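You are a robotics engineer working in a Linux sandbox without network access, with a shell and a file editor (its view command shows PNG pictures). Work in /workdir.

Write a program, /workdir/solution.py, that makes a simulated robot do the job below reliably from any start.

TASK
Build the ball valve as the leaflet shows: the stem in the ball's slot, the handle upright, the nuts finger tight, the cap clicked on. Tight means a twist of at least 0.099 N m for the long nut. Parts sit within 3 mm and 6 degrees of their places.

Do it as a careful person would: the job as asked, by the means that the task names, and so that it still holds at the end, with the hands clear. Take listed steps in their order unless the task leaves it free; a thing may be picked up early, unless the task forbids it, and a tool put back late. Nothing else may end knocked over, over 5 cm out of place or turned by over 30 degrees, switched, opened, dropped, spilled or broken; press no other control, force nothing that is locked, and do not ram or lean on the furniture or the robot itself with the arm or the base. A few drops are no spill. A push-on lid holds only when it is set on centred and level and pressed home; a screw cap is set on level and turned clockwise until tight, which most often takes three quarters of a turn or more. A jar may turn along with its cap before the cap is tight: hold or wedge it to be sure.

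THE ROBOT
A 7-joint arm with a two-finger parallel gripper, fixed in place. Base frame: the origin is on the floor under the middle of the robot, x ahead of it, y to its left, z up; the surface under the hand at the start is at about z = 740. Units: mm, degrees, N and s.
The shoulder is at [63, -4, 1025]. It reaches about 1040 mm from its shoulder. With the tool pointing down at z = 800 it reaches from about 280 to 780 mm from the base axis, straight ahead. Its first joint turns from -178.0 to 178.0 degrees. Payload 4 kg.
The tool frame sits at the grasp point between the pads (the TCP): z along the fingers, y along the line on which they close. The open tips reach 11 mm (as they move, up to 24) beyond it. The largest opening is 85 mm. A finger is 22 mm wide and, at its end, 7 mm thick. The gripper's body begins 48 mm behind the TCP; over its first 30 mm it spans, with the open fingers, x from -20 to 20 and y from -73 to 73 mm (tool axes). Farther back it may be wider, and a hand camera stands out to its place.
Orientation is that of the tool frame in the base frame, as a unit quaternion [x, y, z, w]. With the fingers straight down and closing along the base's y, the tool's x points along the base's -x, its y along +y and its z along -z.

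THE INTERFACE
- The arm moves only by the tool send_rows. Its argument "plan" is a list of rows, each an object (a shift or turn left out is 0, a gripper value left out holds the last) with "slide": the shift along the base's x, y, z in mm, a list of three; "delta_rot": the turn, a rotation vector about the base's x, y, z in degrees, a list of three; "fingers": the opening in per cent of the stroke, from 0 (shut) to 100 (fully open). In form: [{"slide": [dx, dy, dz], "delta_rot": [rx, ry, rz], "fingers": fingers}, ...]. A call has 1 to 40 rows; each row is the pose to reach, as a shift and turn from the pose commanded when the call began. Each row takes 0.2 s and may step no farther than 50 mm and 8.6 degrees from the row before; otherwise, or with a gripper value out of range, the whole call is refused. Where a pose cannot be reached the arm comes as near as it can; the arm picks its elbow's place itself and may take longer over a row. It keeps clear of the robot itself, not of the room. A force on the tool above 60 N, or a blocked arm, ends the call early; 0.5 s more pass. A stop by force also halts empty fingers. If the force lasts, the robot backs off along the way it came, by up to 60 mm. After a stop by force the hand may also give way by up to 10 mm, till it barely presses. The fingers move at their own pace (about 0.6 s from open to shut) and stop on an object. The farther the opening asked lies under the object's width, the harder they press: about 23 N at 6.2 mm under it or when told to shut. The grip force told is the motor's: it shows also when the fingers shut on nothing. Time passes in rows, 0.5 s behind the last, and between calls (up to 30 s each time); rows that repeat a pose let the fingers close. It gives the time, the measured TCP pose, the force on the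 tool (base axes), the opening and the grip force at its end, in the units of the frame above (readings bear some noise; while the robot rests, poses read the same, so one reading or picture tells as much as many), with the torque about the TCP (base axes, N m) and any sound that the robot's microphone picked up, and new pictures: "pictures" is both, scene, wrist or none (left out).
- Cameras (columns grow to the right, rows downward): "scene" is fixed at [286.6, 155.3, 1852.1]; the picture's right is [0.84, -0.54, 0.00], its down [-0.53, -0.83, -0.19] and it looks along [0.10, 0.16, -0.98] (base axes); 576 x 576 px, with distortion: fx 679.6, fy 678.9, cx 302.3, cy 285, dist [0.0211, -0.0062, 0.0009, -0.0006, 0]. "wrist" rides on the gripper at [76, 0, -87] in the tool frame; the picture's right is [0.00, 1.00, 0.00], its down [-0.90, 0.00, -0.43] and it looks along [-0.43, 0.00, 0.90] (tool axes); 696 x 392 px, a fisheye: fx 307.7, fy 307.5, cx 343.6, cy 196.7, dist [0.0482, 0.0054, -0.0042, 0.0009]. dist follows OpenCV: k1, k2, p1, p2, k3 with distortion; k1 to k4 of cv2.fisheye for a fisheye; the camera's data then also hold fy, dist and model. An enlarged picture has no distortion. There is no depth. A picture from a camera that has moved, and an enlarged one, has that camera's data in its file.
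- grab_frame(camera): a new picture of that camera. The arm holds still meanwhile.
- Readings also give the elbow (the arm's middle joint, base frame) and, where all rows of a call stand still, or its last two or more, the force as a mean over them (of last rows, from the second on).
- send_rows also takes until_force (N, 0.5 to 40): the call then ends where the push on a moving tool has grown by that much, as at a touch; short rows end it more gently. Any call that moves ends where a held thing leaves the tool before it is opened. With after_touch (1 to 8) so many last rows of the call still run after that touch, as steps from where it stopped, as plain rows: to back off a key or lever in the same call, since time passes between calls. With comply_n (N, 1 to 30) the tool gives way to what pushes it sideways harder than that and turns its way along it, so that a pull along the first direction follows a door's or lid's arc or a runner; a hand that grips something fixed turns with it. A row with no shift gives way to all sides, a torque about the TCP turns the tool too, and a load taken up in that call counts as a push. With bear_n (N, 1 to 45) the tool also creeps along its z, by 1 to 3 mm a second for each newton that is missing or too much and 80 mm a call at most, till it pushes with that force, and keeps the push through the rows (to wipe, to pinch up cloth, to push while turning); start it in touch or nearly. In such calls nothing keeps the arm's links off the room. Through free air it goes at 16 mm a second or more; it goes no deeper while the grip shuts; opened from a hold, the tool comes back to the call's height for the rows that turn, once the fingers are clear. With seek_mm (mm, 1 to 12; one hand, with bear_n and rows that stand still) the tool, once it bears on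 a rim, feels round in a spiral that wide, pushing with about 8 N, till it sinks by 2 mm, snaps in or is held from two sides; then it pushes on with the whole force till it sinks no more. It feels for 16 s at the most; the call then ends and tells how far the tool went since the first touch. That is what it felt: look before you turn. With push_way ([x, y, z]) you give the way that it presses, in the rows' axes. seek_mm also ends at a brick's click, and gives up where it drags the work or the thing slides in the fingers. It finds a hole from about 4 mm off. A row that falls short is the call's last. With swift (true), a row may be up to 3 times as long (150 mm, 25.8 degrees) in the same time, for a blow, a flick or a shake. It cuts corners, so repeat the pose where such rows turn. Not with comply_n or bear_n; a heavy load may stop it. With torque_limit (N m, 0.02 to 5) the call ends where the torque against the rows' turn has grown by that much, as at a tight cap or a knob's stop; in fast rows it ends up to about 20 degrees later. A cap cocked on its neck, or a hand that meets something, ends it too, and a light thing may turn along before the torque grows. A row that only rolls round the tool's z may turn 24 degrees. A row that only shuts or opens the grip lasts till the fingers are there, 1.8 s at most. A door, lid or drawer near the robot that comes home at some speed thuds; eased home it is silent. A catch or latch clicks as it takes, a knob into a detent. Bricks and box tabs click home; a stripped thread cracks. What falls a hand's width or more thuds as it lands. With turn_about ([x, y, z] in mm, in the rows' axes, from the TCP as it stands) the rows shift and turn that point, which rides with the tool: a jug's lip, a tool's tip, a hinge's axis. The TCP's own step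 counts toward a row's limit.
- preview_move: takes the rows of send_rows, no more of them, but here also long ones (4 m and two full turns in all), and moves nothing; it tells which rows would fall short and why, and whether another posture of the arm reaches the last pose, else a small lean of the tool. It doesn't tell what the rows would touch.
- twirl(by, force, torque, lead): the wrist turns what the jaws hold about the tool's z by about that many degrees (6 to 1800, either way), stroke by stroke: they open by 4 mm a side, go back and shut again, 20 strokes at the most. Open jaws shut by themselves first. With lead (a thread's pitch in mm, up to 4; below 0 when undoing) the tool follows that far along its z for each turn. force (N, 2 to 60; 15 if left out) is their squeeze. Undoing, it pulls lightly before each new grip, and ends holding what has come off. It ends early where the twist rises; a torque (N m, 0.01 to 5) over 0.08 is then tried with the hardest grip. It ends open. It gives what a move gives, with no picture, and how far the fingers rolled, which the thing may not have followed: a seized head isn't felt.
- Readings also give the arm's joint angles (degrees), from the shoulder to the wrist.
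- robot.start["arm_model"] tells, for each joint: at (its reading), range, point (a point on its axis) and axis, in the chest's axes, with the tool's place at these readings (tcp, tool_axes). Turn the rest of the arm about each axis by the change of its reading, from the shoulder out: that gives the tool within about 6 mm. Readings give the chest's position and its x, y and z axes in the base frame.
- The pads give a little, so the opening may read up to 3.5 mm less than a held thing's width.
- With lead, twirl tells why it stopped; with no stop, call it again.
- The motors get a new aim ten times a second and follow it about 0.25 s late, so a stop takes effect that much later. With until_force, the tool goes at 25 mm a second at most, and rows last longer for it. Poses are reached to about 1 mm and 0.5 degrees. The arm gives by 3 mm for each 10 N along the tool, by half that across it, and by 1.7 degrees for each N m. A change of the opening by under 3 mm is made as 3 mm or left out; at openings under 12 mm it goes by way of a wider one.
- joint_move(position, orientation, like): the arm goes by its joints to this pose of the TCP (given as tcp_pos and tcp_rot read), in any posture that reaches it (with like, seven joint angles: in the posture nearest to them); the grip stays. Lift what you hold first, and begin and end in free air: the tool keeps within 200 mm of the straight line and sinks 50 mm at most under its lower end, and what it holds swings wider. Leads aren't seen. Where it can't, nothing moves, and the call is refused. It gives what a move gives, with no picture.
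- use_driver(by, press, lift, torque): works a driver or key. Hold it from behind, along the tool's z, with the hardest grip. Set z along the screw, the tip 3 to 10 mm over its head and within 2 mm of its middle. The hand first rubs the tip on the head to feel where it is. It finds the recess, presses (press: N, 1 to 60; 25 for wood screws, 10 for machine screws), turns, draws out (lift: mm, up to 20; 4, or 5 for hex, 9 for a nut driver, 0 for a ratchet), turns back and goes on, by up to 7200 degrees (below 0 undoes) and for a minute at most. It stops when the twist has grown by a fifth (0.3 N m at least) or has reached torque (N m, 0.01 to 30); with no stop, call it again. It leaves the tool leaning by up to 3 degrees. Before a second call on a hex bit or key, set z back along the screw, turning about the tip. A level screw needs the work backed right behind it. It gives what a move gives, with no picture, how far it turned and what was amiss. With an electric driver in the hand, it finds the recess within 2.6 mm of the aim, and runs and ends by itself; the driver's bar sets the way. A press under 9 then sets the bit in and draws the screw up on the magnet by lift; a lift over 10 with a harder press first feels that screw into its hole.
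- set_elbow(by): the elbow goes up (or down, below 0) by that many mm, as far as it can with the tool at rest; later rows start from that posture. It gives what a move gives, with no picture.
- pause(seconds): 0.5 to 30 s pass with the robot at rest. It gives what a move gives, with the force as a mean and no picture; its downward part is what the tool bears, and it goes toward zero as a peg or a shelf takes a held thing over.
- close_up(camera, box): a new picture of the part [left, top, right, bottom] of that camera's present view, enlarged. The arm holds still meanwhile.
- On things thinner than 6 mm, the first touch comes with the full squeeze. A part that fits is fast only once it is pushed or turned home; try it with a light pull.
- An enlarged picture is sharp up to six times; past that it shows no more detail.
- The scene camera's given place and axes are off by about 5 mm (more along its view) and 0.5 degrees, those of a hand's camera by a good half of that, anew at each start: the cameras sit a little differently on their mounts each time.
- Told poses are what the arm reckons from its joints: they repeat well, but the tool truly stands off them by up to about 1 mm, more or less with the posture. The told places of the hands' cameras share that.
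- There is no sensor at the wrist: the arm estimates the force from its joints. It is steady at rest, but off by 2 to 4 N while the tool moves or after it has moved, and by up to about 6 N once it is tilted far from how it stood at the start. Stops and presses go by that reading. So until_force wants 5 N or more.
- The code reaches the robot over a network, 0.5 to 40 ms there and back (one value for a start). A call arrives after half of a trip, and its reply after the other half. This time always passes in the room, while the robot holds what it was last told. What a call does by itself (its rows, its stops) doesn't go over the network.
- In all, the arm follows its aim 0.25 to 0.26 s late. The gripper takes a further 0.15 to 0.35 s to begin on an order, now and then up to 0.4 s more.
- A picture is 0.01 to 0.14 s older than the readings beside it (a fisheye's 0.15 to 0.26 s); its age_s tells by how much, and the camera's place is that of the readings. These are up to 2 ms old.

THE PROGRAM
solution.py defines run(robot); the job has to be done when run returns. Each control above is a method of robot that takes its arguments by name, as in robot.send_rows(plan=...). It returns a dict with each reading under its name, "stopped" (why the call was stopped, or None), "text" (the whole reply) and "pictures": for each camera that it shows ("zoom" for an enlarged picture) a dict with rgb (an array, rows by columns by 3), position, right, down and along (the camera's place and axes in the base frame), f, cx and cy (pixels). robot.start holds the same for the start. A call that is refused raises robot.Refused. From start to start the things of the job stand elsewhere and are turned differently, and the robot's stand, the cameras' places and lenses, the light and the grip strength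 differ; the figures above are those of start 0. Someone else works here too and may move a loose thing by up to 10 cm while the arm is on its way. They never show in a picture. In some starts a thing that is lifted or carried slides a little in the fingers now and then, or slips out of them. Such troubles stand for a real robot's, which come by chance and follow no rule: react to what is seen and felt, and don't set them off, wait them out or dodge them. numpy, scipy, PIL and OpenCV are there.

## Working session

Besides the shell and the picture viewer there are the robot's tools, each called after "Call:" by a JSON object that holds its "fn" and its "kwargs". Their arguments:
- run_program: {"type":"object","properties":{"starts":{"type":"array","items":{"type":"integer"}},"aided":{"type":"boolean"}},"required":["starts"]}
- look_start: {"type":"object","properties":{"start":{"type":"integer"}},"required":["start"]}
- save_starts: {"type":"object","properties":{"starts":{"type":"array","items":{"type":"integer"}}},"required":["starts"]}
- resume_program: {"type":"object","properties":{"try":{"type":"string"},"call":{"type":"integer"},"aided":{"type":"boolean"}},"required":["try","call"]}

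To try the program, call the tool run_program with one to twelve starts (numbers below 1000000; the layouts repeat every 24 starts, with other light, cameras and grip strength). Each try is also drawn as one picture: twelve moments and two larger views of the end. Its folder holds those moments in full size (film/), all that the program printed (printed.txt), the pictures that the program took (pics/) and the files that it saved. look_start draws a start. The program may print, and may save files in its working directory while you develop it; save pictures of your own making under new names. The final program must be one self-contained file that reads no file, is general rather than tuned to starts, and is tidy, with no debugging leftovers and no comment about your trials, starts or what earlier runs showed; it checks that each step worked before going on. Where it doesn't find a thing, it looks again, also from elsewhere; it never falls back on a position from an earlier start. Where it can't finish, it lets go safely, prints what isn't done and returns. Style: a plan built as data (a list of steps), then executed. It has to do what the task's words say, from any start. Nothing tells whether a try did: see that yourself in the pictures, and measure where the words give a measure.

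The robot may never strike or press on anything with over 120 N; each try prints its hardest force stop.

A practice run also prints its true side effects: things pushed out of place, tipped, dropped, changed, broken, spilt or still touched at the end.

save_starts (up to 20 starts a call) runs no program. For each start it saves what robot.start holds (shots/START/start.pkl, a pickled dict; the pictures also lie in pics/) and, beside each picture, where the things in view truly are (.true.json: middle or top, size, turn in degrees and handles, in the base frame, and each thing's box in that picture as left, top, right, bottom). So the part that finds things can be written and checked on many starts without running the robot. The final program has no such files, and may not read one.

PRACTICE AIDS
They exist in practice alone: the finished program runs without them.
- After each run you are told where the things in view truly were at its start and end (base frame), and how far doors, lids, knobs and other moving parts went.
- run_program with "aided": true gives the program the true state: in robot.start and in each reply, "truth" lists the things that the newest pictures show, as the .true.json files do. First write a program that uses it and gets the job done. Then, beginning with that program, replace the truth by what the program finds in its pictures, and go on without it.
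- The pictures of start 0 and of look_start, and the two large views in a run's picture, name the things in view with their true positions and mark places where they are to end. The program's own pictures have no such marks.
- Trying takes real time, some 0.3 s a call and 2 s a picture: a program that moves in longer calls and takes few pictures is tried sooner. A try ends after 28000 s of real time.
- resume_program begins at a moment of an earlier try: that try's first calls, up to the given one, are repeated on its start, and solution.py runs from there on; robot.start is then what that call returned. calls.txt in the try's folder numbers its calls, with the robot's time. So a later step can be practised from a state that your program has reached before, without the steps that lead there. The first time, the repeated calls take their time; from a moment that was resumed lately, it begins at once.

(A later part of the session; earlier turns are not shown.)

```bash
cd /workdir; wc -l dev/src/*; cat dev/mk.sh; ls
```

```text
  204 dev/src/a_geom.py
  141 dev/src/b_models.py
  278 dev/src/c_view.py
  238 dev/src/d_arm.py
  120 dev/src/e_world.py
  210 dev/src/f_job.py
  254 dev/src/g_build.py
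  328 dev/src/h_job.py
 1773 total
#!/bin/bash
# mk.sh "dict(...)"  -> solution.py with the dev harness
cd /workdir/dev; cat src/*.py dbg.py > ../solution.py; echo "CFG=${1:-dict()}" >> ../solution.py; python3 -m py_compile ../solution.py
__pycache__
dev
lg.sh
m.sh
mont.py
pics
runs
shots
solution.py
start0
```

```bash
cd /workdir/dev/src; cat a_geom.py b_models.py c_view.py
```

```text
from collections import Counter, namedtuple
from functools import cached_property, lru_cache
from itertools import product
from typing import NamedTuple

import cv2
import numpy as np
from scipy.optimize import least_squares
from scipy.spatial import cKDTree
from scipy.spatial.transform import Rotation

# ---------------------------------------------------------------- poses (4 x 4, mm, degrees)


def shift(x=0.0, y=0.0, z=0.0):
    T = np.eye(4)
    T[:3, 3] = x, y, z
    return T


def turn(x=0.0, y=0.0, z=0.0):
    """The pose that turns by this rotation vector."""
    T = np.eye(4)
    T[:3, :3] = cv2.Rodrigues(np.radians([float(x), y, z]))[0]
    return T


def inv(T):
    return np.linalg.inv(T)


def apply(T, points):
    return np.asarray(points, float) @ T[:3, :3].T + T[:3, 3]


def rotvec(T):
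    return Rotation.from_matrix(T[:3, :3]).as_rotvec(degrees=True)


def placed(T, position):
    """The same orientation at another position."""
    T = T.copy()
    T[:3, 3] = position
    return T


def norm(v):
    return np.linalg.norm(v, axis=-1)


def unit(v):
    return v / (norm(v)[..., None] + 1e-12)


def wrap(angle, period=360.0):
    return (angle + period / 2) % period - period / 2


def heading(v):
    return np.degrees(np.arctan2(v[1], v[0]))


def angle_between(a, b):
    return np.degrees(np.arccos(np.clip(unit(np.asarray(a, float)) @ unit(np.asarray(b, float)), -1, 1)))


def alike(A, B, mm, degrees):
    return norm((A - B)[:3, 3]) < mm and norm(rotvec(A @ inv(B))) < degrees


# ---------------------------------------------------------------- shapes


def outline(sides, half_x, half_y=None, corner=None):
    """A convex outline as its sides' directions and distances; a rounded rectangle with `corner`."""
    a = np.arange(sides) * 2 * np.pi / sides
    normals = np.stack([np.cos(a), np.sin(a)], 1)
    if half_y is None:
        return normals, np.full(sides, float(half_x))
    corner = corner or 0.0
    return normals, np.abs(normals) @ [half_x - corner, half_y - corner] + corner


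ROUND = outline(36, 0)
SIGHT = np.r_[0.8, 1.5, 2.5, 4:70:3, 70:130:6, 130:500:20]     # where a line of sight is probed


class Solid:
    """An outline swept along z and grown by the profile's (z, offset) pairs; a hole takes stuff away."""

    def __init__(self, shape, profile, at=None, hole=False):
        self.normals, self.reach = shape
        self.profile = np.array(profile, float)
        self.at = np.eye(4) if at is None else at
        self.back = inv(self.at)
        self.hole = hole

    def contains(self, points, grow):
        p = apply(self.back, points)
        z, offset = self.profile.T
        beyond, grow = (1, -grow) if self.hole else (grow, grow)
        inside = (p[:, 2] > z[0] - beyond) & (p[:, 2] < z[-1] + beyond)
        p = p[inside]
        out = np.hypot(p[:, 0], p[:, 1]) if self.normals is ROUND[0] else (self.normals @ p[:, :2].T - self.reach[:, None]).max(0)
        inside[inside] = out < np.interp(p[:, 2], z, offset) + grow
        return inside

    def edges(self, spacing):
        """Points on the facets' edges, each with its direction and the normals of its two faces."""
        n, after = self.normals, np.roll(self.normals, -1, 0)
        z, offset = self.profile.T
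        corner = np.linalg.inv(np.stack([n, after], 1))
        reach = np.stack([self.reach, np.roll(self.reach, -1)], 1)
        xy = np.einsum('kab,ikb->ika', corner, reach + offset[:, None, None])
        v = np.dstack([xy, np.broadcast_to(z[:, None], xy.shape[:2])])
        side = np.dstack([np.diff(z)[:, None, None] * n, np.repeat(-np.diff(offset)[:, None], len(n), 1)])
        side = unit(side) * (-1 if self.hole else 1)
        cap = np.tile([0.0, 0.0, 1.0], (1, len(n), 1))
        faces = np.concatenate([-cap, side, cap])
        rings = np.roll(v, 1, 1), v, faces[:-1], faces[1:]
        ribs = v[:-1], v[1:], side, np.roll(side, -1, 1)
        a, b, n1, n2 = (np.concatenate([r.reshape(-1, 3), m.reshape(-1, 3)]) for r, m in zip(rings, ribs))
        count = np.maximum(np.round(norm(b - a) / spacing), norm(b - a) > 0.2 * spacing).astype(int)
        k = np.repeat(np.arange(len(a)), count)
        share = (np.arange(len(k)) - np.repeat(np.cumsum(count) - count, count) + 0.5) / count[k]
        R = self.at[:3, :3].T
        return apply(self.at, a[k] + (b - a)[k] * share[:, None]), unit(b - a)[k] @ R, n1[k] @ R, n2[k] @ R


def slab(shape, z0, z1, grow=0.0, bevel=0.0, at=None, hole=False):
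    """A straight solid whose two rims are bevelled."""
    rim = grow + (bevel if hole else -bevel)
    profile = [(z0, rim), (z0 + bevel, grow), (z1 - bevel, grow), (z1, rim)] if bevel else [(z0, grow), (z1, grow)]
    return Solid(shape, profile, at, hole)


def box(x0, x1, y0, y1, z0, z1, bevel=0.0, hole=False):
    return slab(outline(4, (x1 - x0) / 2, (y1 - y0) / 2), z0, z1, 0, bevel, shift((x0 + x1) / 2, (y0 + y1) / 2), hole)


class Model:
    """A thing's shape, with the edges that a camera may see of it."""

    def __init__(self, solids, spacing=1.0):
        self.solids = solids
        parts = [s.edges(spacing) for s in solids]
        stuff = np.concatenate([p[0] for p, s in zip(parts, solids) if not s.hole])
        self.low, self.high = stuff.min(0) - 0.5, stuff.max(0) + 0.5
        keep = np.concatenate([~self.contains(p[0], -0.25) & self.contains(p[0], 0.25) for p in parts])
        self.points, self.tangents, self.n1, self.n2 = (np.concatenate(c)[keep] for c in zip(*parts))
        self.crease = (self.n1 * self.n2).sum(1) < 0.88
        self.middle = (self.low + self.high) / 2
        self.radius = norm(self.points - self.middle).max()

    @cached_property
    def core(self):
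        """Points spread through the thing's stuff."""
        points = np.random.default_rng(0).uniform(self.low, self.high, (20000, 3))
        return points[self.contains(points, -0.3)][:1500]

    def contains(self, points, grow=0.0):
        near = ((points > self.low - grow) & (points < self.high + grow)).all(-1)
        points = points[near]
        inside = np.zeros(len(points), bool)
        for s in self.solids if len(points) else ():
            inside = inside & ~s.contains(points, grow) if s.hole else inside | s.contains(points, grow)
        near[near] = inside
        return near

    def blocks(self, points, eye, grow):
        """Which of these points the thing hides from the eye; both are in the thing's frame."""
        sight = unit(eye - points)
        along = ((self.middle - points) * sight).sum(1)
        near = np.flatnonzero(norm(points - self.middle + sight * np.maximum(along, 0)[:, None]) < self.radius + 1)
        steps = SIGHT[SIGHT < min(along.max(initial=0) + self.radius, norm(eye - points).min(initial=1e3) - 15)]
        hidden = np.zeros(len(points), bool)
        if len(near):
            hidden[near] = self.contains(points[near, None] + sight[near, None] * steps[:, None], grow).any(1)
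        return hidden

    def visible(self, T, eye, screens=()):
        """Indices and weights of the edge points that the eye sees."""
        own = apply(inv(T), eye)
        a, b = (((own - self.points) * n).sum(1) > 0 for n in (self.n1, self.n2))
        k = np.flatnonzero((a != b) | (a & b & self.crease))
        k = k[~self.blocks(self.points[k], own, -0.2)]
        k = k[~screened(apply(T, self.points[k]), eye, screens)]
        return k, np.where(a[k] != b[k], 1.0, 0.5)


def touching(model, T, other, pose, margin):
    """Whether two shapes come within the margin of each other."""
    if norm(apply(T, model.middle) - apply(pose, other.middle)) > model.radius + other.radius + margin:
        return False
    relative = inv(pose) @ T
    return other.contains(apply(relative, model.points), margin).any() or model.contains(apply(inv(relative), other.points), margin).any()


def screened(points, eye, screens):
    """Which points lie behind one of the screens, each a model and its pose."""
    hidden = np.zeros(len(points), bool)
    for model, pose in screens:
        hidden[~hidden] = model.blocks(apply(inv(pose), points[~hidden]), apply(inv(pose), eye), 0.3)
    return hidden


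# ---------------------------------------------------------------- the things (z along each part's axis)

STUDS = [(-29.0, 29.0), (29.0, 29.0), (-29.0, -29.0), (29.0, -29.0)]
FRONTWARD = turn(x=90)     # lays a part's z toward the front of the fixture, and its y upright
FIXTURE = Model([
    slab(outline(16, 76, 58, 6.4), 0, 9.6, 0, 0.6),
    slab(outline(16, 40, 40, 12), 28.9, 37.8, 0, 0.8),
    *[Solid(ROUND, [(37, 3.74), (92, 3.74), (92.2, 3.95), (108.7, 3.95), (111, 2.95)], shift(x, y)) for x, y in STUDS],
    *[slab(ROUND, 9, 10.5, 7.24, at=shift(x, y)) for x in (-65.1, 65.1) for y in (-47.1, 47.1)],
    *[box(x - 18, x + 18, -16, 16, 9, 28.1) for x in (-34, 34)],
    Solid(ROUND, [(37, 24.6), (42.9, 24.6), (43.9, 23.6)]),
    Solid(ROUND, [(20, 12.33), (39.84, 12.33), (39.85, 21.25), (42.9, 21.25), (43.9, 22.25)], hole=True),
], 2.0)
SCREWS = Model([*[slab(ROUND, 9, 15, 5.8, at=shift(x, y)) for x in (-65.1, 65.1) for y in (-47.1, 47.1)],
                *[slab(ROUND, z0, z1, r, at=shift(z=19) @ turn(y=a)) for a in (90, -90) for z0, z1, r in ((52, 65, 4.2), (64.5, 70.3, 7.4))]], 2.0)
SEAL = Model([slab(ROUND, -1.35, 1.35, 29.45), slab(ROUND, -1.35, 1.35, 24.93, hole=True)], 2.0)
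SEAT = Model([slab(ROUND, -5.45, 5.45, 20.9, 0.5),
              Solid(ROUND, [(-5.45, 12.35), (1.5, 12.35), (1.51, 13.5), (5.45, 17.9)], hole=True)], 1.5)
SEAT.crease &= abs(norm(SEAT.points[:, :2]) - 15.7) > 3     # the white cup's own edges hardly show
LATITUDES = np.linspace(-1, 1, 13) * np.arcsin(15.8 / 20.7)
BALL = Model([Solid(ROUND, 20.7 * np.stack([np.sin(LATITUDES), np.cos(LATITUDES)], 1)),
              slab(ROUND, -15.8, 15.8, 12.4, hole=True), box(-4, 4, -25, -16.6, -16, 16, hole=True)], 1.5)
BODY = Model([
    slab(ROUND, -21.8, 21.8, 29.8),
    *[slab(ROUND, 14, 23.8, 8.2, 0.5, shift(x, y)) for x, y in STUDS],
    *[slab(outline(4, 5.6, 8.2), 14, 23.8, 0, 0.5, turn(z=45 + 90 * k) @ shift(35.4)) for k in range(4)],
    slab(ROUND, 20, 46, 12.45, 0.7, FRONTWARD),
    slab(ROUND, -21.8, 21.8, 24.9, 1, hole=True),
    slab(ROUND, 20, 46, 6.4, 0.8, FRONTWARD, hole=True),
    *[slab(ROUND, 14, 23.8, 4.55, 0.5, shift(x, y), hole=True) for x, y in STUDS],
], 1.5)
END = Model([
    slab(ROUND, -14.7, -8, 24.6), slab(outline(16, 40, 40, 12), -8.5, 0.4, 0, 0.8), slab(ROUND, -1, 14.7, 18.9, 0.8),
    slab(ROUND, -14.7, 14.7, 13.85, 0.6, hole=True),
    *[slab(ROUND, -8.5, 0.4, 4.4, 0.5, shift(x, y), hole=True) for x, y in STUDS],
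], 1.5)
STEM = Model([
    Solid(outline(4, 3.4, 4.65), [(-28.1, -1.2), (-26.6, 0), (-22.3, 0)]),
    Solid(ROUND, [(-22.3, 5.3), (-21.6, 6.02), (11.2, 6.02)]),
    Solid(outline(4, 4.28), [(11.2, 0), (18.35, 0), (19.65, -1)]),
    Solid(ROUND, [(19.65, 2.9), (27.3, 2.9), (28.1, 2.1)]),
], 0.7)
RING = Model([slab(ROUND, -5.07, 5.07, 11, 0.5), slab(ROUND, -5.07, 5.07, 6.37, 0.8, hole=True)], 0.8)
HANDLE = Model([slab(outline(8, 9.2, 34.65, 1.5), -4.1, 4.1, 0, 0.8), slab(outline(4, 4.54), -4.1, 4.1, 0, 1, hole=True)])
CAP = Model([Solid(outline(6, 8), [(-7.45, -0.6), (-6.85, 0), (1.15, 0), (1.85, -0.7), (2.55, 0), (6.65, 0), (7.45, -0.8)], turn(z=30)),
             Solid(ROUND, [(-7.45, 4.05), (-6.65, 3.25), (1.5, 3.25)], hole=True)], 0.7)
WASHER = Model([slab(ROUND, -1, 1, 8.7, 0.3), slab(ROUND, -1, 1, 4.35, 0.5, hole=True)], 0.7)
NUT = Model([slab(outline(6, 6.5), -12, 12, 0, 0.7, turn(z=30)), slab(ROUND, -12, 12, 4.4, 0.9, hole=True)], 0.7)
WASHER_RIBS = (160, 210, 260, 310)
TRAYS = [Model([slab(outline(16, a, b, 5), 0, 6, at=shift(x, y)), *[box(u - c, u + c, v - d, v + d, 5, top) for u, v, c, d, top in ribs]], 3.0)
         for x, y, a, b, ribs in [      # in the fixture's frame: middle, half sizes, and the same with the top for each rib
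             (-215, 60, 77.5, 37.5, [(u, 60, 2.8, 34, 14) for u in (-269, -241, -189, -161)]),
             (235, 40, 105, 52, [(u, 64.5, 4, 18.5, 14) for u in WASHER_RIBS]),
             (235, -100, 105, 42, [(148.5, -100, 1.5, 14, 9), (165.5, -100, 1.5, 14, 9), (198.3, -100, 1.5, 8, 9),
                                   (219.7, -100, 1.5, 8, 9), (261, -100, 13, 8.7, 29)])]]
LEAFLET = Model([slab((unit(np.array([(265.0, 53.0), (-265.0, 140.0), (0.0, -1.0)])), np.array([189.3, 0.0, 0.0])),
                      -210, 210, at=turn(z=90) @ turn(x=90))], 10.0)      # from the middle of its foot


# A way to pinch a part: along the x of `frame`, where it is `width` wide, with the fingertips `sink` under that frame.
# The fingers aim deeper by `dip`, so that they bear on the ground; a `shaky` hold is only good for a short way.
Hold = namedtuple('Hold', 'frame width sink cost dip shaky', defaults=[0.0, 0.7, False])


def lying(tip, side):
    """The turn that lays a part over by `tip` degrees, with its side at this heading on top."""
    return turn(y=-tip) @ turn(z=-side)


class Kind:
    """A sort of part. `lies` are the ways it may rest, the first `usual` of them as it is laid out; `fold` turns about its
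    axis look alike, and so do its ends if it is `two_way`; `mixups` are poses that a first look may not tell from the
    true one; `least` is the merit that a close look must reach; a `thin` part jumps out of a hard grip; let go within
    `rights` degrees of level, it settles by itself."""

    def __init__(self, name, model, paint, lies, holds=(), fold=1, two_way=False, usual=1, mixups=(), least=0.4, thin=False, rights=7):
        self.name, self.model, self.paint, self.holds = name, model, paint, holds
        self.fold, self.mixups, self.least, self.thin, self.rights = fold, mixups, least, thin, rights
        self.twins = [turn(z=360 * k / fold) @ turn(y=flip) for flip in (0, 180)[:1 + two_way] for k in range(fold)]
        self.looks = [S @ turn(z=a) for S in self.twins for a in range(0, 360, 10)] if model is BALL else self.twins
        self.rests = [self.grounded(R) for R in lies]
        self.usual = self.rests[:usual]

    def grounded(self, R):
        return shift(z=-apply(R, self.model.points)[:, 2].min()) @ R

    @cached_property
    def tumbles(self):
        """All ways in which it may come to lie or lean after a fall."""
        found = list(self.rests)
        highest = max(rest[2, 3] for rest in found) + 21
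        for R in (self.grounded(lying(tip, side)) for tip in np.arange(0, 181, 22.5) for side in range(0, 360, 10)):
            if R[2, 3] < highest and max((R @ S)[2, :3] @ other[2, :3] for other in found for S in self.looks) < np.cos(np.radians(20)):
                found.append(R)
        return found

    def yaws(self, rest):
        """The headings that tell apart the ways to lie in this rest."""
        alike = [rotvec(rest @ S @ inv(rest)) for S in self.looks]
        return np.arange(0, min([360] + [abs(r[2]) for r in alike if norm(r[:2]) < 1 < abs(r[2])]) - 1, 10)

    def nearest(self, T, goal):
        """Of the poses that look like T, the one that is turned least from the goal."""
< truncated lines 310-342 >
...y=90), 24, 4, 4)], 6, True),
    Kind('cap', CAP, 'black', [FRONTWARD, UPRIGHT, UPTURNED],
         [Hold(shift(z=5), 18.5, 6), Hold(turn(z=90), 16, 5, 1), Hold(turn(y=90), 14.9, 5, 3)], 6, mixups=[UPTURNED], least=0.3),
]}


# ---------------------------------------------------------------- pictures


# Each paint's tint (red against green, blue against green, lightness; all as logarithms) and its scatter.
PAINTS = {
    'table': ((-0.20, -0.17, 4.75), (0.04, 0.035, 0.40)),
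    'tray': ((0.00, 0.03, 4.52), (0.03, 0.03, 0.15)),
    'steel': ((-0.01, -0.05, 5.00), (0.08, 0.06, 0.50)),
    'black': ((0.02, 0.01, 3.80), (0.04, 0.04, 0.30)),
    'teal': ((-0.46, -0.14, 4.85), (0.10, 0.06, 0.40)),
    'brass': ((0.20, -0.70, 4.70), (0.12, 0.22, 0.50)),
    'red': ((0.95, -0.08, 4.60), (0.28, 0.12, 0.50)),
    'blue': ((-0.23, 0.25, 4.55), (0.10, 0.11, 0.40)),
}


def tint(rgb):
    c = np.log(rgb + 4)
    return np.stack([c[..., 0] - c[..., 1], c[..., 2] - c[..., 1], c.mean(-1)], -1)


class View:
    """A picture with its camera; `mount` corrects the camera's told pose, and `hand` is the gripper's shape and pose."""

    def __init__(self, picture, mount=np.eye(4), hand=()):
        self.data, self.hand = picture, list(hand)
        self.rgb = picture['rgb'].astype(np.float32)
        told = np.eye(4)
        told[:3] = np.stack([picture[k] for k in ('right', 'down', 'along', 'position')], 1)
        told[:3, :3] = Rotation.from_matrix(told[:3, :3]).as_matrix()
        self.told = told
        self.pose = told @ mount

    @property
    def eye(self):
        return self.pose[:3, 3]

    def project(self, points, pose=None):
        p, d = apply(inv(self.pose if pose is None else pose), points), self.data
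        x, y, z = p[..., 0], p[..., 1], p[..., 2]
        if d.get('model') == 'fisheye':
            r = np.hypot(x, y) + 1e-9
            t = np.arctan2(r, z)
            scale = t * np.polyval([*d['dist'][::-1], 1], t * t) / r
            u, v = x * scale, y * scale
        else:
            u, v = x / np.maximum(z, 1), y / np.maximum(z, 1)
            if 'dist' in d:
                k1, k2, p1, p2, k3 = d['dist']
                r2 = np.minimum(u * u + v * v, 1)
                scale = 1 + r2 * (k1 + r2 * (k2 + r2 * k3))
                u, v = (u * scale + 2 * p1 * u * v + p2 * (r2 + 2 * u * u),
                        v * scale + 2 * p2 * u * v + p1 * (r2 + 2 * v * v))
        return np.stack([d['cx'] + d['f'] * u, d['cy'] + d.get('fy', d['f']) * v], -1)

    def shows(self, uv, margin=3):
        h, w = self.rgb.shape[:2]
        return (uv[..., 0] > margin) & (uv[..., 0] < w - 1 - margin) & (uv[..., 1] > margin) & (uv[..., 1] < h - 1 - margin)

    def scale(self, point):
        """Pixels per mm at this point."""
        return self.data['f'] / max(apply(inv(self.pose), point)[2], 1)

    @cached_property
    def tone(self):
        """The picture, smoothed, with its dark tones spread."""
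        return cv2.GaussianBlur(np.sqrt(self.rgb + 10) * 20, (0, 0), 1.0)

    @cached_property
    def cast(self):
        """How the picture's colours are off, going by the table and the trays in it."""
        t = tint(cv2.resize(self.rgb, (100, 100), interpolation=cv2.INTER_AREA)).reshape(-1, 3)
        off = np.concatenate([t - PAINTS['table'][0], (t - PAINTS['tray'][0])[::3]])
        cast = np.zeros(3)
        for width in (0.1, 0.08, 0.06, 0.05, 0.04, 0.03):
            weight = np.exp(-0.5 * (((off - cast) / [width, width, 4 * width]) ** 2).sum(1))
            cast = weight @ off / (weight.sum() + 1)
        return cast

    def paint(self, name, rgb):
        """How likely these colours of the picture are this paint and no other."""
        t = tint(rgb) - self.cast
        odds = {k: np.exp(-0.5 * (((t - mean) / scatter) ** 2).sum(-1)) / np.prod(scatter) for k, (mean, scatter) in PAINTS.items()}
        return (odds[name] / (sum(odds.values()) + 1)).astype(np.float32)

    def coat(self, kind, T, screens=()):
        """What share of the thing is in sight, and how far that share has the thing's paint."""
        points = apply(T, kind.model.core[:300])
        uv = self.project(points)
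        uv = uv[self.shows(uv) & ~screened(points, self.eye, [*screens, *self.hand])]
        return len(uv) / len(points), self.paint(kind.paint, sample(self.rgb, uv)).mean() if len(uv) else 0.0

    def plan(self, middle, half, scale):
        """The picture as from straight above: `half` mm round `middle` and at its height, `scale` pixels to a mm."""
        n = int(half * scale)
        steps = np.arange(-n, n + 1) / scale
        uv = self.project(middle + np.dstack([*np.meshgrid(steps, -steps), np.zeros((len(steps),) * 2)]))
        smooth = cv2.GaussianBlur(self.rgb, (0, 0), max(0.4 * self.scale(middle) / scale, 0.3))
        x, y, z = (self.eye - middle) * scale
        plan = View({'rgb': sample(smooth, uv), 'position': self.eye, 'right': (1, 0, 0), 'down': (0, -1, 0), 'along': (0, 0, -1),
                     'f': z, 'cx': n + x, 'cy': n - y})
        return plan, self.shows(uv)

    def trace(self, model, T, screens=()):
        """The model's visible edge points, their places and normals in the picture, and their weights."""
        k, weight = model.visible(T, self.eye, screens)
        points = model.points[k]
        uv = self.project(apply(T, points))
        along = self.project(apply(T, points + 0.1 * model.tangents[k])) - uv
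        weight = weight * np.minimum(norm(along) / (0.1 * self.scale(T[:3, 3])), 1)
        seen = self.shows(uv)
        return points[seen], uv[seen], unit(along[seen])[:, ::-1] * [1, -1], weight[seen]

    def nearest_edge(self, uv, normal, reach):
        """How far along each normal the best edge lies (pixels), and how distinct it is (0 to 1)."""
        n = int(np.ceil(reach)) + 2
        steps = np.arange(-n, n + 1.0)
        line = uv[:, None] + normal[:, None] * steps[:, None]
        side = normal[:, None, ::-1] * [1.5, -1.5]
        left, middle, right = (sample(self.tone, line + k * side) for k in (-1, 0, 1))
        across = norm(np.gradient(left + middle + right, axis=1)) / 3
        power = np.maximum(across - norm(left - right) / 3, 0)
        peak = np.zeros_like(power, bool)
        peak[:, 1:-1] = (across[:, 1:-1] >= across[:, :-2]) & (across[:, 1:-1] > across[:, 2:])
        merit = peak * power / (power + 8) * np.exp(-(steps / reach) ** 2)
        best = np.clip(merit.argmax(1), 1, 2 * n - 1)
        rows = np.arange(len(uv))
        a, b, c = (across[rows, best + k] for k in (-1, 0, 1))
        fine = np.clip(0.5 * (a - c) / np.minimum(a - 2 * b + c, -1e-6), -0.5, 0.5)
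        found = power[rows, best] * peak[rows, best]
        return steps[best] + fine, found ** 2 / (found ** 2 + 9)


def sample(image, uv):
    flat = uv.reshape(-1, uv.shape[-2], 2).astype(np.float32)
    out = cv2.remap(image, flat, None, cv2.INTER_LINEAR, borderMode=cv2.BORDER_REPLICATE)
    return out.reshape(uv.shape[:-1] + image.shape[2:])


def grain(rgb):
    """The edges' doubled direction at each pixel, longer where they are more distinct."""
    gx, gy = (cv2.Sobel(np.sqrt(rgb + 10) * 20, cv2.CV_32F, a, 1 - a, scale=0.125) for a in (1, 0))
    xx, yy, xy = (gx * gx).sum(2), (gy * gy).sum(2), (gx * gy).sum(2)
    return cv2.GaussianBlur(np.dstack([xx - yy, 2 * xy]) / (xx + yy + 60)[..., None], (0, 0), 0.8)


def stencil(plan, model, T, size):
    """What the model looks like in a plan view: its edges' doubled direction, and its silhouette against its surround."""
    _, uv, normal, weight = plan.trace(model, T)
    corner = len(plan.rgb) // 2 - size
    out = np.zeros((2 * size + 1, 2 * size + 1, 3), np.float32)
    u, v = np.clip(np.round(uv).astype(int) - corner, 0, 2 * size).T
    nx, ny = normal.T
    np.add.at(out, (v, u), np.stack([nx * nx - ny * ny, 2 * nx * ny, 0 * nx], 1) * weight[:, None] / (weight.sum() + 1e-6))
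    u, v = np.clip(np.round(plan.project(apply(T, model.core))).astype(int) - corner, 0, 2 * size).T
    inside = np.zeros(out.shape[:2], np.uint8)
    inside[v, u] = 1
    inside = cv2.morphologyEx(inside, cv2.MORPH_CLOSE, np.ones((3, 3)))
    around = cv2.dilate(inside, np.ones((7, 7))) - cv2.dilate(inside, np.ones((3, 3)))
    out[..., 2] = 0.5 * (inside / inside.sum() - around / around.sum())
    return out


def search(kind, view, middle, half, rests):
    """The likeliest poses of a thing that rests within `half` mm of `middle`, a point on the ground."""
    scale = min(24 / kind.model.radius, 1.6)
    found = []
    for rest in rests:
        centre = middle + rest[:3, 3]
        level = apply(placed(rest, centre), kind.model.points[kind.model.visible(placed(rest, centre), view.eye)[0]])[:, 2].mean()
        stretch = (view.eye[2] - level) / (view.eye[2] - centre[2])
        size = int(kind.model.radius * scale * norm(view.eye - centre) / (view.eye[2] - centre[2])) + 5
        origin = view.eye + (centre - view.eye) * stretch
        plan, shown = view.plan(origin, half + size / scale, scale)
        field = np.dstack([grain(plan.rgb), view.paint(kind.paint, plan.rgb)]) * shown[..., None]
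        poses = [placed(turn(z=yaw) @ rest, centre) for yaw in kind.yaws(rest)]
        scores = np.stack([cv2.matchTemplate(field, stencil(plan, kind.model, T, size), cv2.TM_CCORR) for T in poses])
        best = scores.max(0)
        for v, u in np.argwhere((best >= cv2.dilate(best, np.ones((9, 9)))) & (best > 0.25)):
            away = (np.array([u, v]) - len(best) // 2) * [1, -1] / scale / stretch
            found.append((best[v, u], shift(*away) @ poses[scores[:, v, u].argmax()]))
    return sorted(found, key=lambda f: -f[0])[:40]


def fit(model, T, views, spread, reaches=(1.6, 0.9, 0.5), screens=(), axes=np.eye(4)):
    """Pull the model's edges onto the pictures' edges. `spread` is how unsure the pose is in its three
    shifts and three turns, along `axes`. Returns the pose and the share of edges that agree with it."""
    start, x = T, np.zeros(6)
    spread = np.maximum(np.array(spread, float), 1e-4)

    def moved(x):
        step = axes[:3, :3] @ x[:3], axes[:3, :3] @ x[3:]
        return placed(turn(*step[1]) @ start, start[:3, 3] + step[0])

    agree = 0.0
    for reach in reaches:
        traces = [(view, view.trace(model, moved(x), [*screens, *view.hand])) for view in views]
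        traces = [(view, t) for view, t in traces if len(t[0]) > 8]
        if not traces:
            return T, 0.0
        for _ in range(3):
            T = moved(x)
            nudged = [moved(x + 0.01 * e) for e in np.eye(6)]
            rows, gaps, weights, shares, fine = [], [], [], [], []
            for view, (points, _, normal, weight) in traces:
                scale = view.scale(T[:3, 3])
                uv = view.project(apply(T, points))
                gap, distinct = view.nearest_edge(uv, normal, max(reach * scale, 2))
                rows.append(np.stack([((view.project(apply(N, points)) - uv) * normal).sum(1) for N in nudged], 1) * 100 / scale)
                gaps.append(gap / scale)
                weights.append(weight * distinct)
                shares.append(weight)
                fine.append(np.full(len(gap), max(0.4, 1.2 / scale)))
            J, gap, weight, share, fine = (np.concatenate(c) for c in (rows, gaps, weights, shares, fine))
            step = np.zeros(6)
            for _ in range(4):
                w = weight / (1 + ((gap - J @ step) / (0.4 * reach)) ** 2) * 600 / share.sum()
                step = np.linalg.solve(J.T @ (J * w[:, None]) + np.diag(spread ** -2), J.T @ (w * gap) - x / spread ** 2)
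            x = x + step
            agree = (weight * np.exp(-((gap - J @ step) / fine) ** 2)).sum() / share.sum()
    return moved(x), agree


def merit(kind, T, views, agree, screens):
    """How well a fitted pose bears out: by its edges, by its paint, and by how much of it is in sight."""
    seen, paint = np.array([view.coat(kind, T, screens) for view in views]).T
    return agree * np.sqrt((seen * paint).sum() / (seen.sum() + 1e-6)) * min(1, seen.max() / 0.6)


def slot_in(view, T):
    """The ball's pose, turned to the darkest upright stripe on its near side; and how much darker than both flanks that is."""
    x, z = (a.ravel() for a in np.meshgrid([-1, 0, 1], np.linspace(-6, 9, 12)))
    stripes = [np.stack([u, -np.sqrt(20.7 ** 2 - u ** 2 - z ** 2), z], 1) for u in (3 * x, x - 5.5, x + 5.5)]
    ahead = heading(apply(inv(T), view.eye)) + 90
    poses = [T @ turn(z=ahead + yaw) for yaw in np.arange(-56, 57.0)]
    light = np.log(view.rgb.mean(2) + 4)
    slot, left, right = (sample(light, view.project(np.stack([apply(U, stripe) for U in poses]))).mean(1) for stripe in stripes)
    best = (np.minimum(left, right) - slot).argmax()
    T, _ = fit(BALL, poses[best], [view], (0.5, 0.5, 0.01, 0.01, 0.01, 4), (0.9, 0.5))
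    return T, min(left[best], right[best]) - slot[best]


def calibrate(views, fixture):
    """The hand camera's true mount and the fixture's pose, from pictures of the fixture; and how well they fit."""
    marks = np.array([(x, y, z) for x, y in STUDS for z in (38, 110)] + [(x, y, 10) for x in (-76, 76) for y in (-58, 58)])
    fits = [fit(FIXTURE, fixture, [view], (8, 8, 6, 0.5, 0.5, 3), (9, 6, 3.5, 2, 1, 0.5)) for view in views]
    seen = [view.project(apply(T, marks)) for view, (T, _) in zip(views, fits)]
    spreads = np.array([(2, 2, 3, 0.3, 0.3, 0.3), (20, 20, 10, 0.1, 0.1, 5)] + [(0.3, 0.3, 0.3, 0.04, 0.04, 0.04)] * len(views))

    def poses(x):
        return [shift(*p[:3]) @ turn(*p[3:]) for p in x.reshape(-1, 6)]

    def misfit(x):
        mount, moved, *wobbles = poses(x)
        gaps = [view.project(apply(fixture @ moved, marks), view.told @ mount @ wobble) - uv for view, wobble, uv in zip(views, wobbles, seen)]
        return np.concatenate([x / spreads.ravel(), np.ravel(gaps) / 0.4])

    mount, moved, *_ = poses(least_squares(misfit, np.zeros(spreads.size)).x)
    return mount, fixture @ moved, min(agree for _, agree in fits)


def find_leaflet(views, fixture):
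    """The leaflet's pose, from the patch behind the fixture where no picture shows bare table."""
    tables = [cv2.GaussianBlur(view.paint('table', view.rgb), (0, 0), 4) for view in views]

    def bare(poses, inset):
        edge = [(x, inset, 0) for x in np.linspace(-190, 190, 30)] + [(s * (210 - inset), y, 0) for s in (-1, 1) for y in range(25, 130, 8)]
        points = np.stack([apply(T, edge) for T in poses])
        places = [view.project(points) for view in views]
        return np.max([sample(table, uv) * view.shows(uv) for table, view, uv in zip(tables, views, places)], 0).mean(1)

    best, steps = fixture @ shift(0, 170), np.linspace(-1, 1, 17)
    for span, turned, inset in ((240, 20, 22), (40, 6, 7), (10, 2, 4)):
        poses = [best @ shift(span * a, span * b / 2) @ turn(z=turned * c) for a in steps for b in steps for c in steps[::2]]
        best = poses[(bare(poses, -inset) - 2 * bare(poses, inset)).argmax()]
    return best
```

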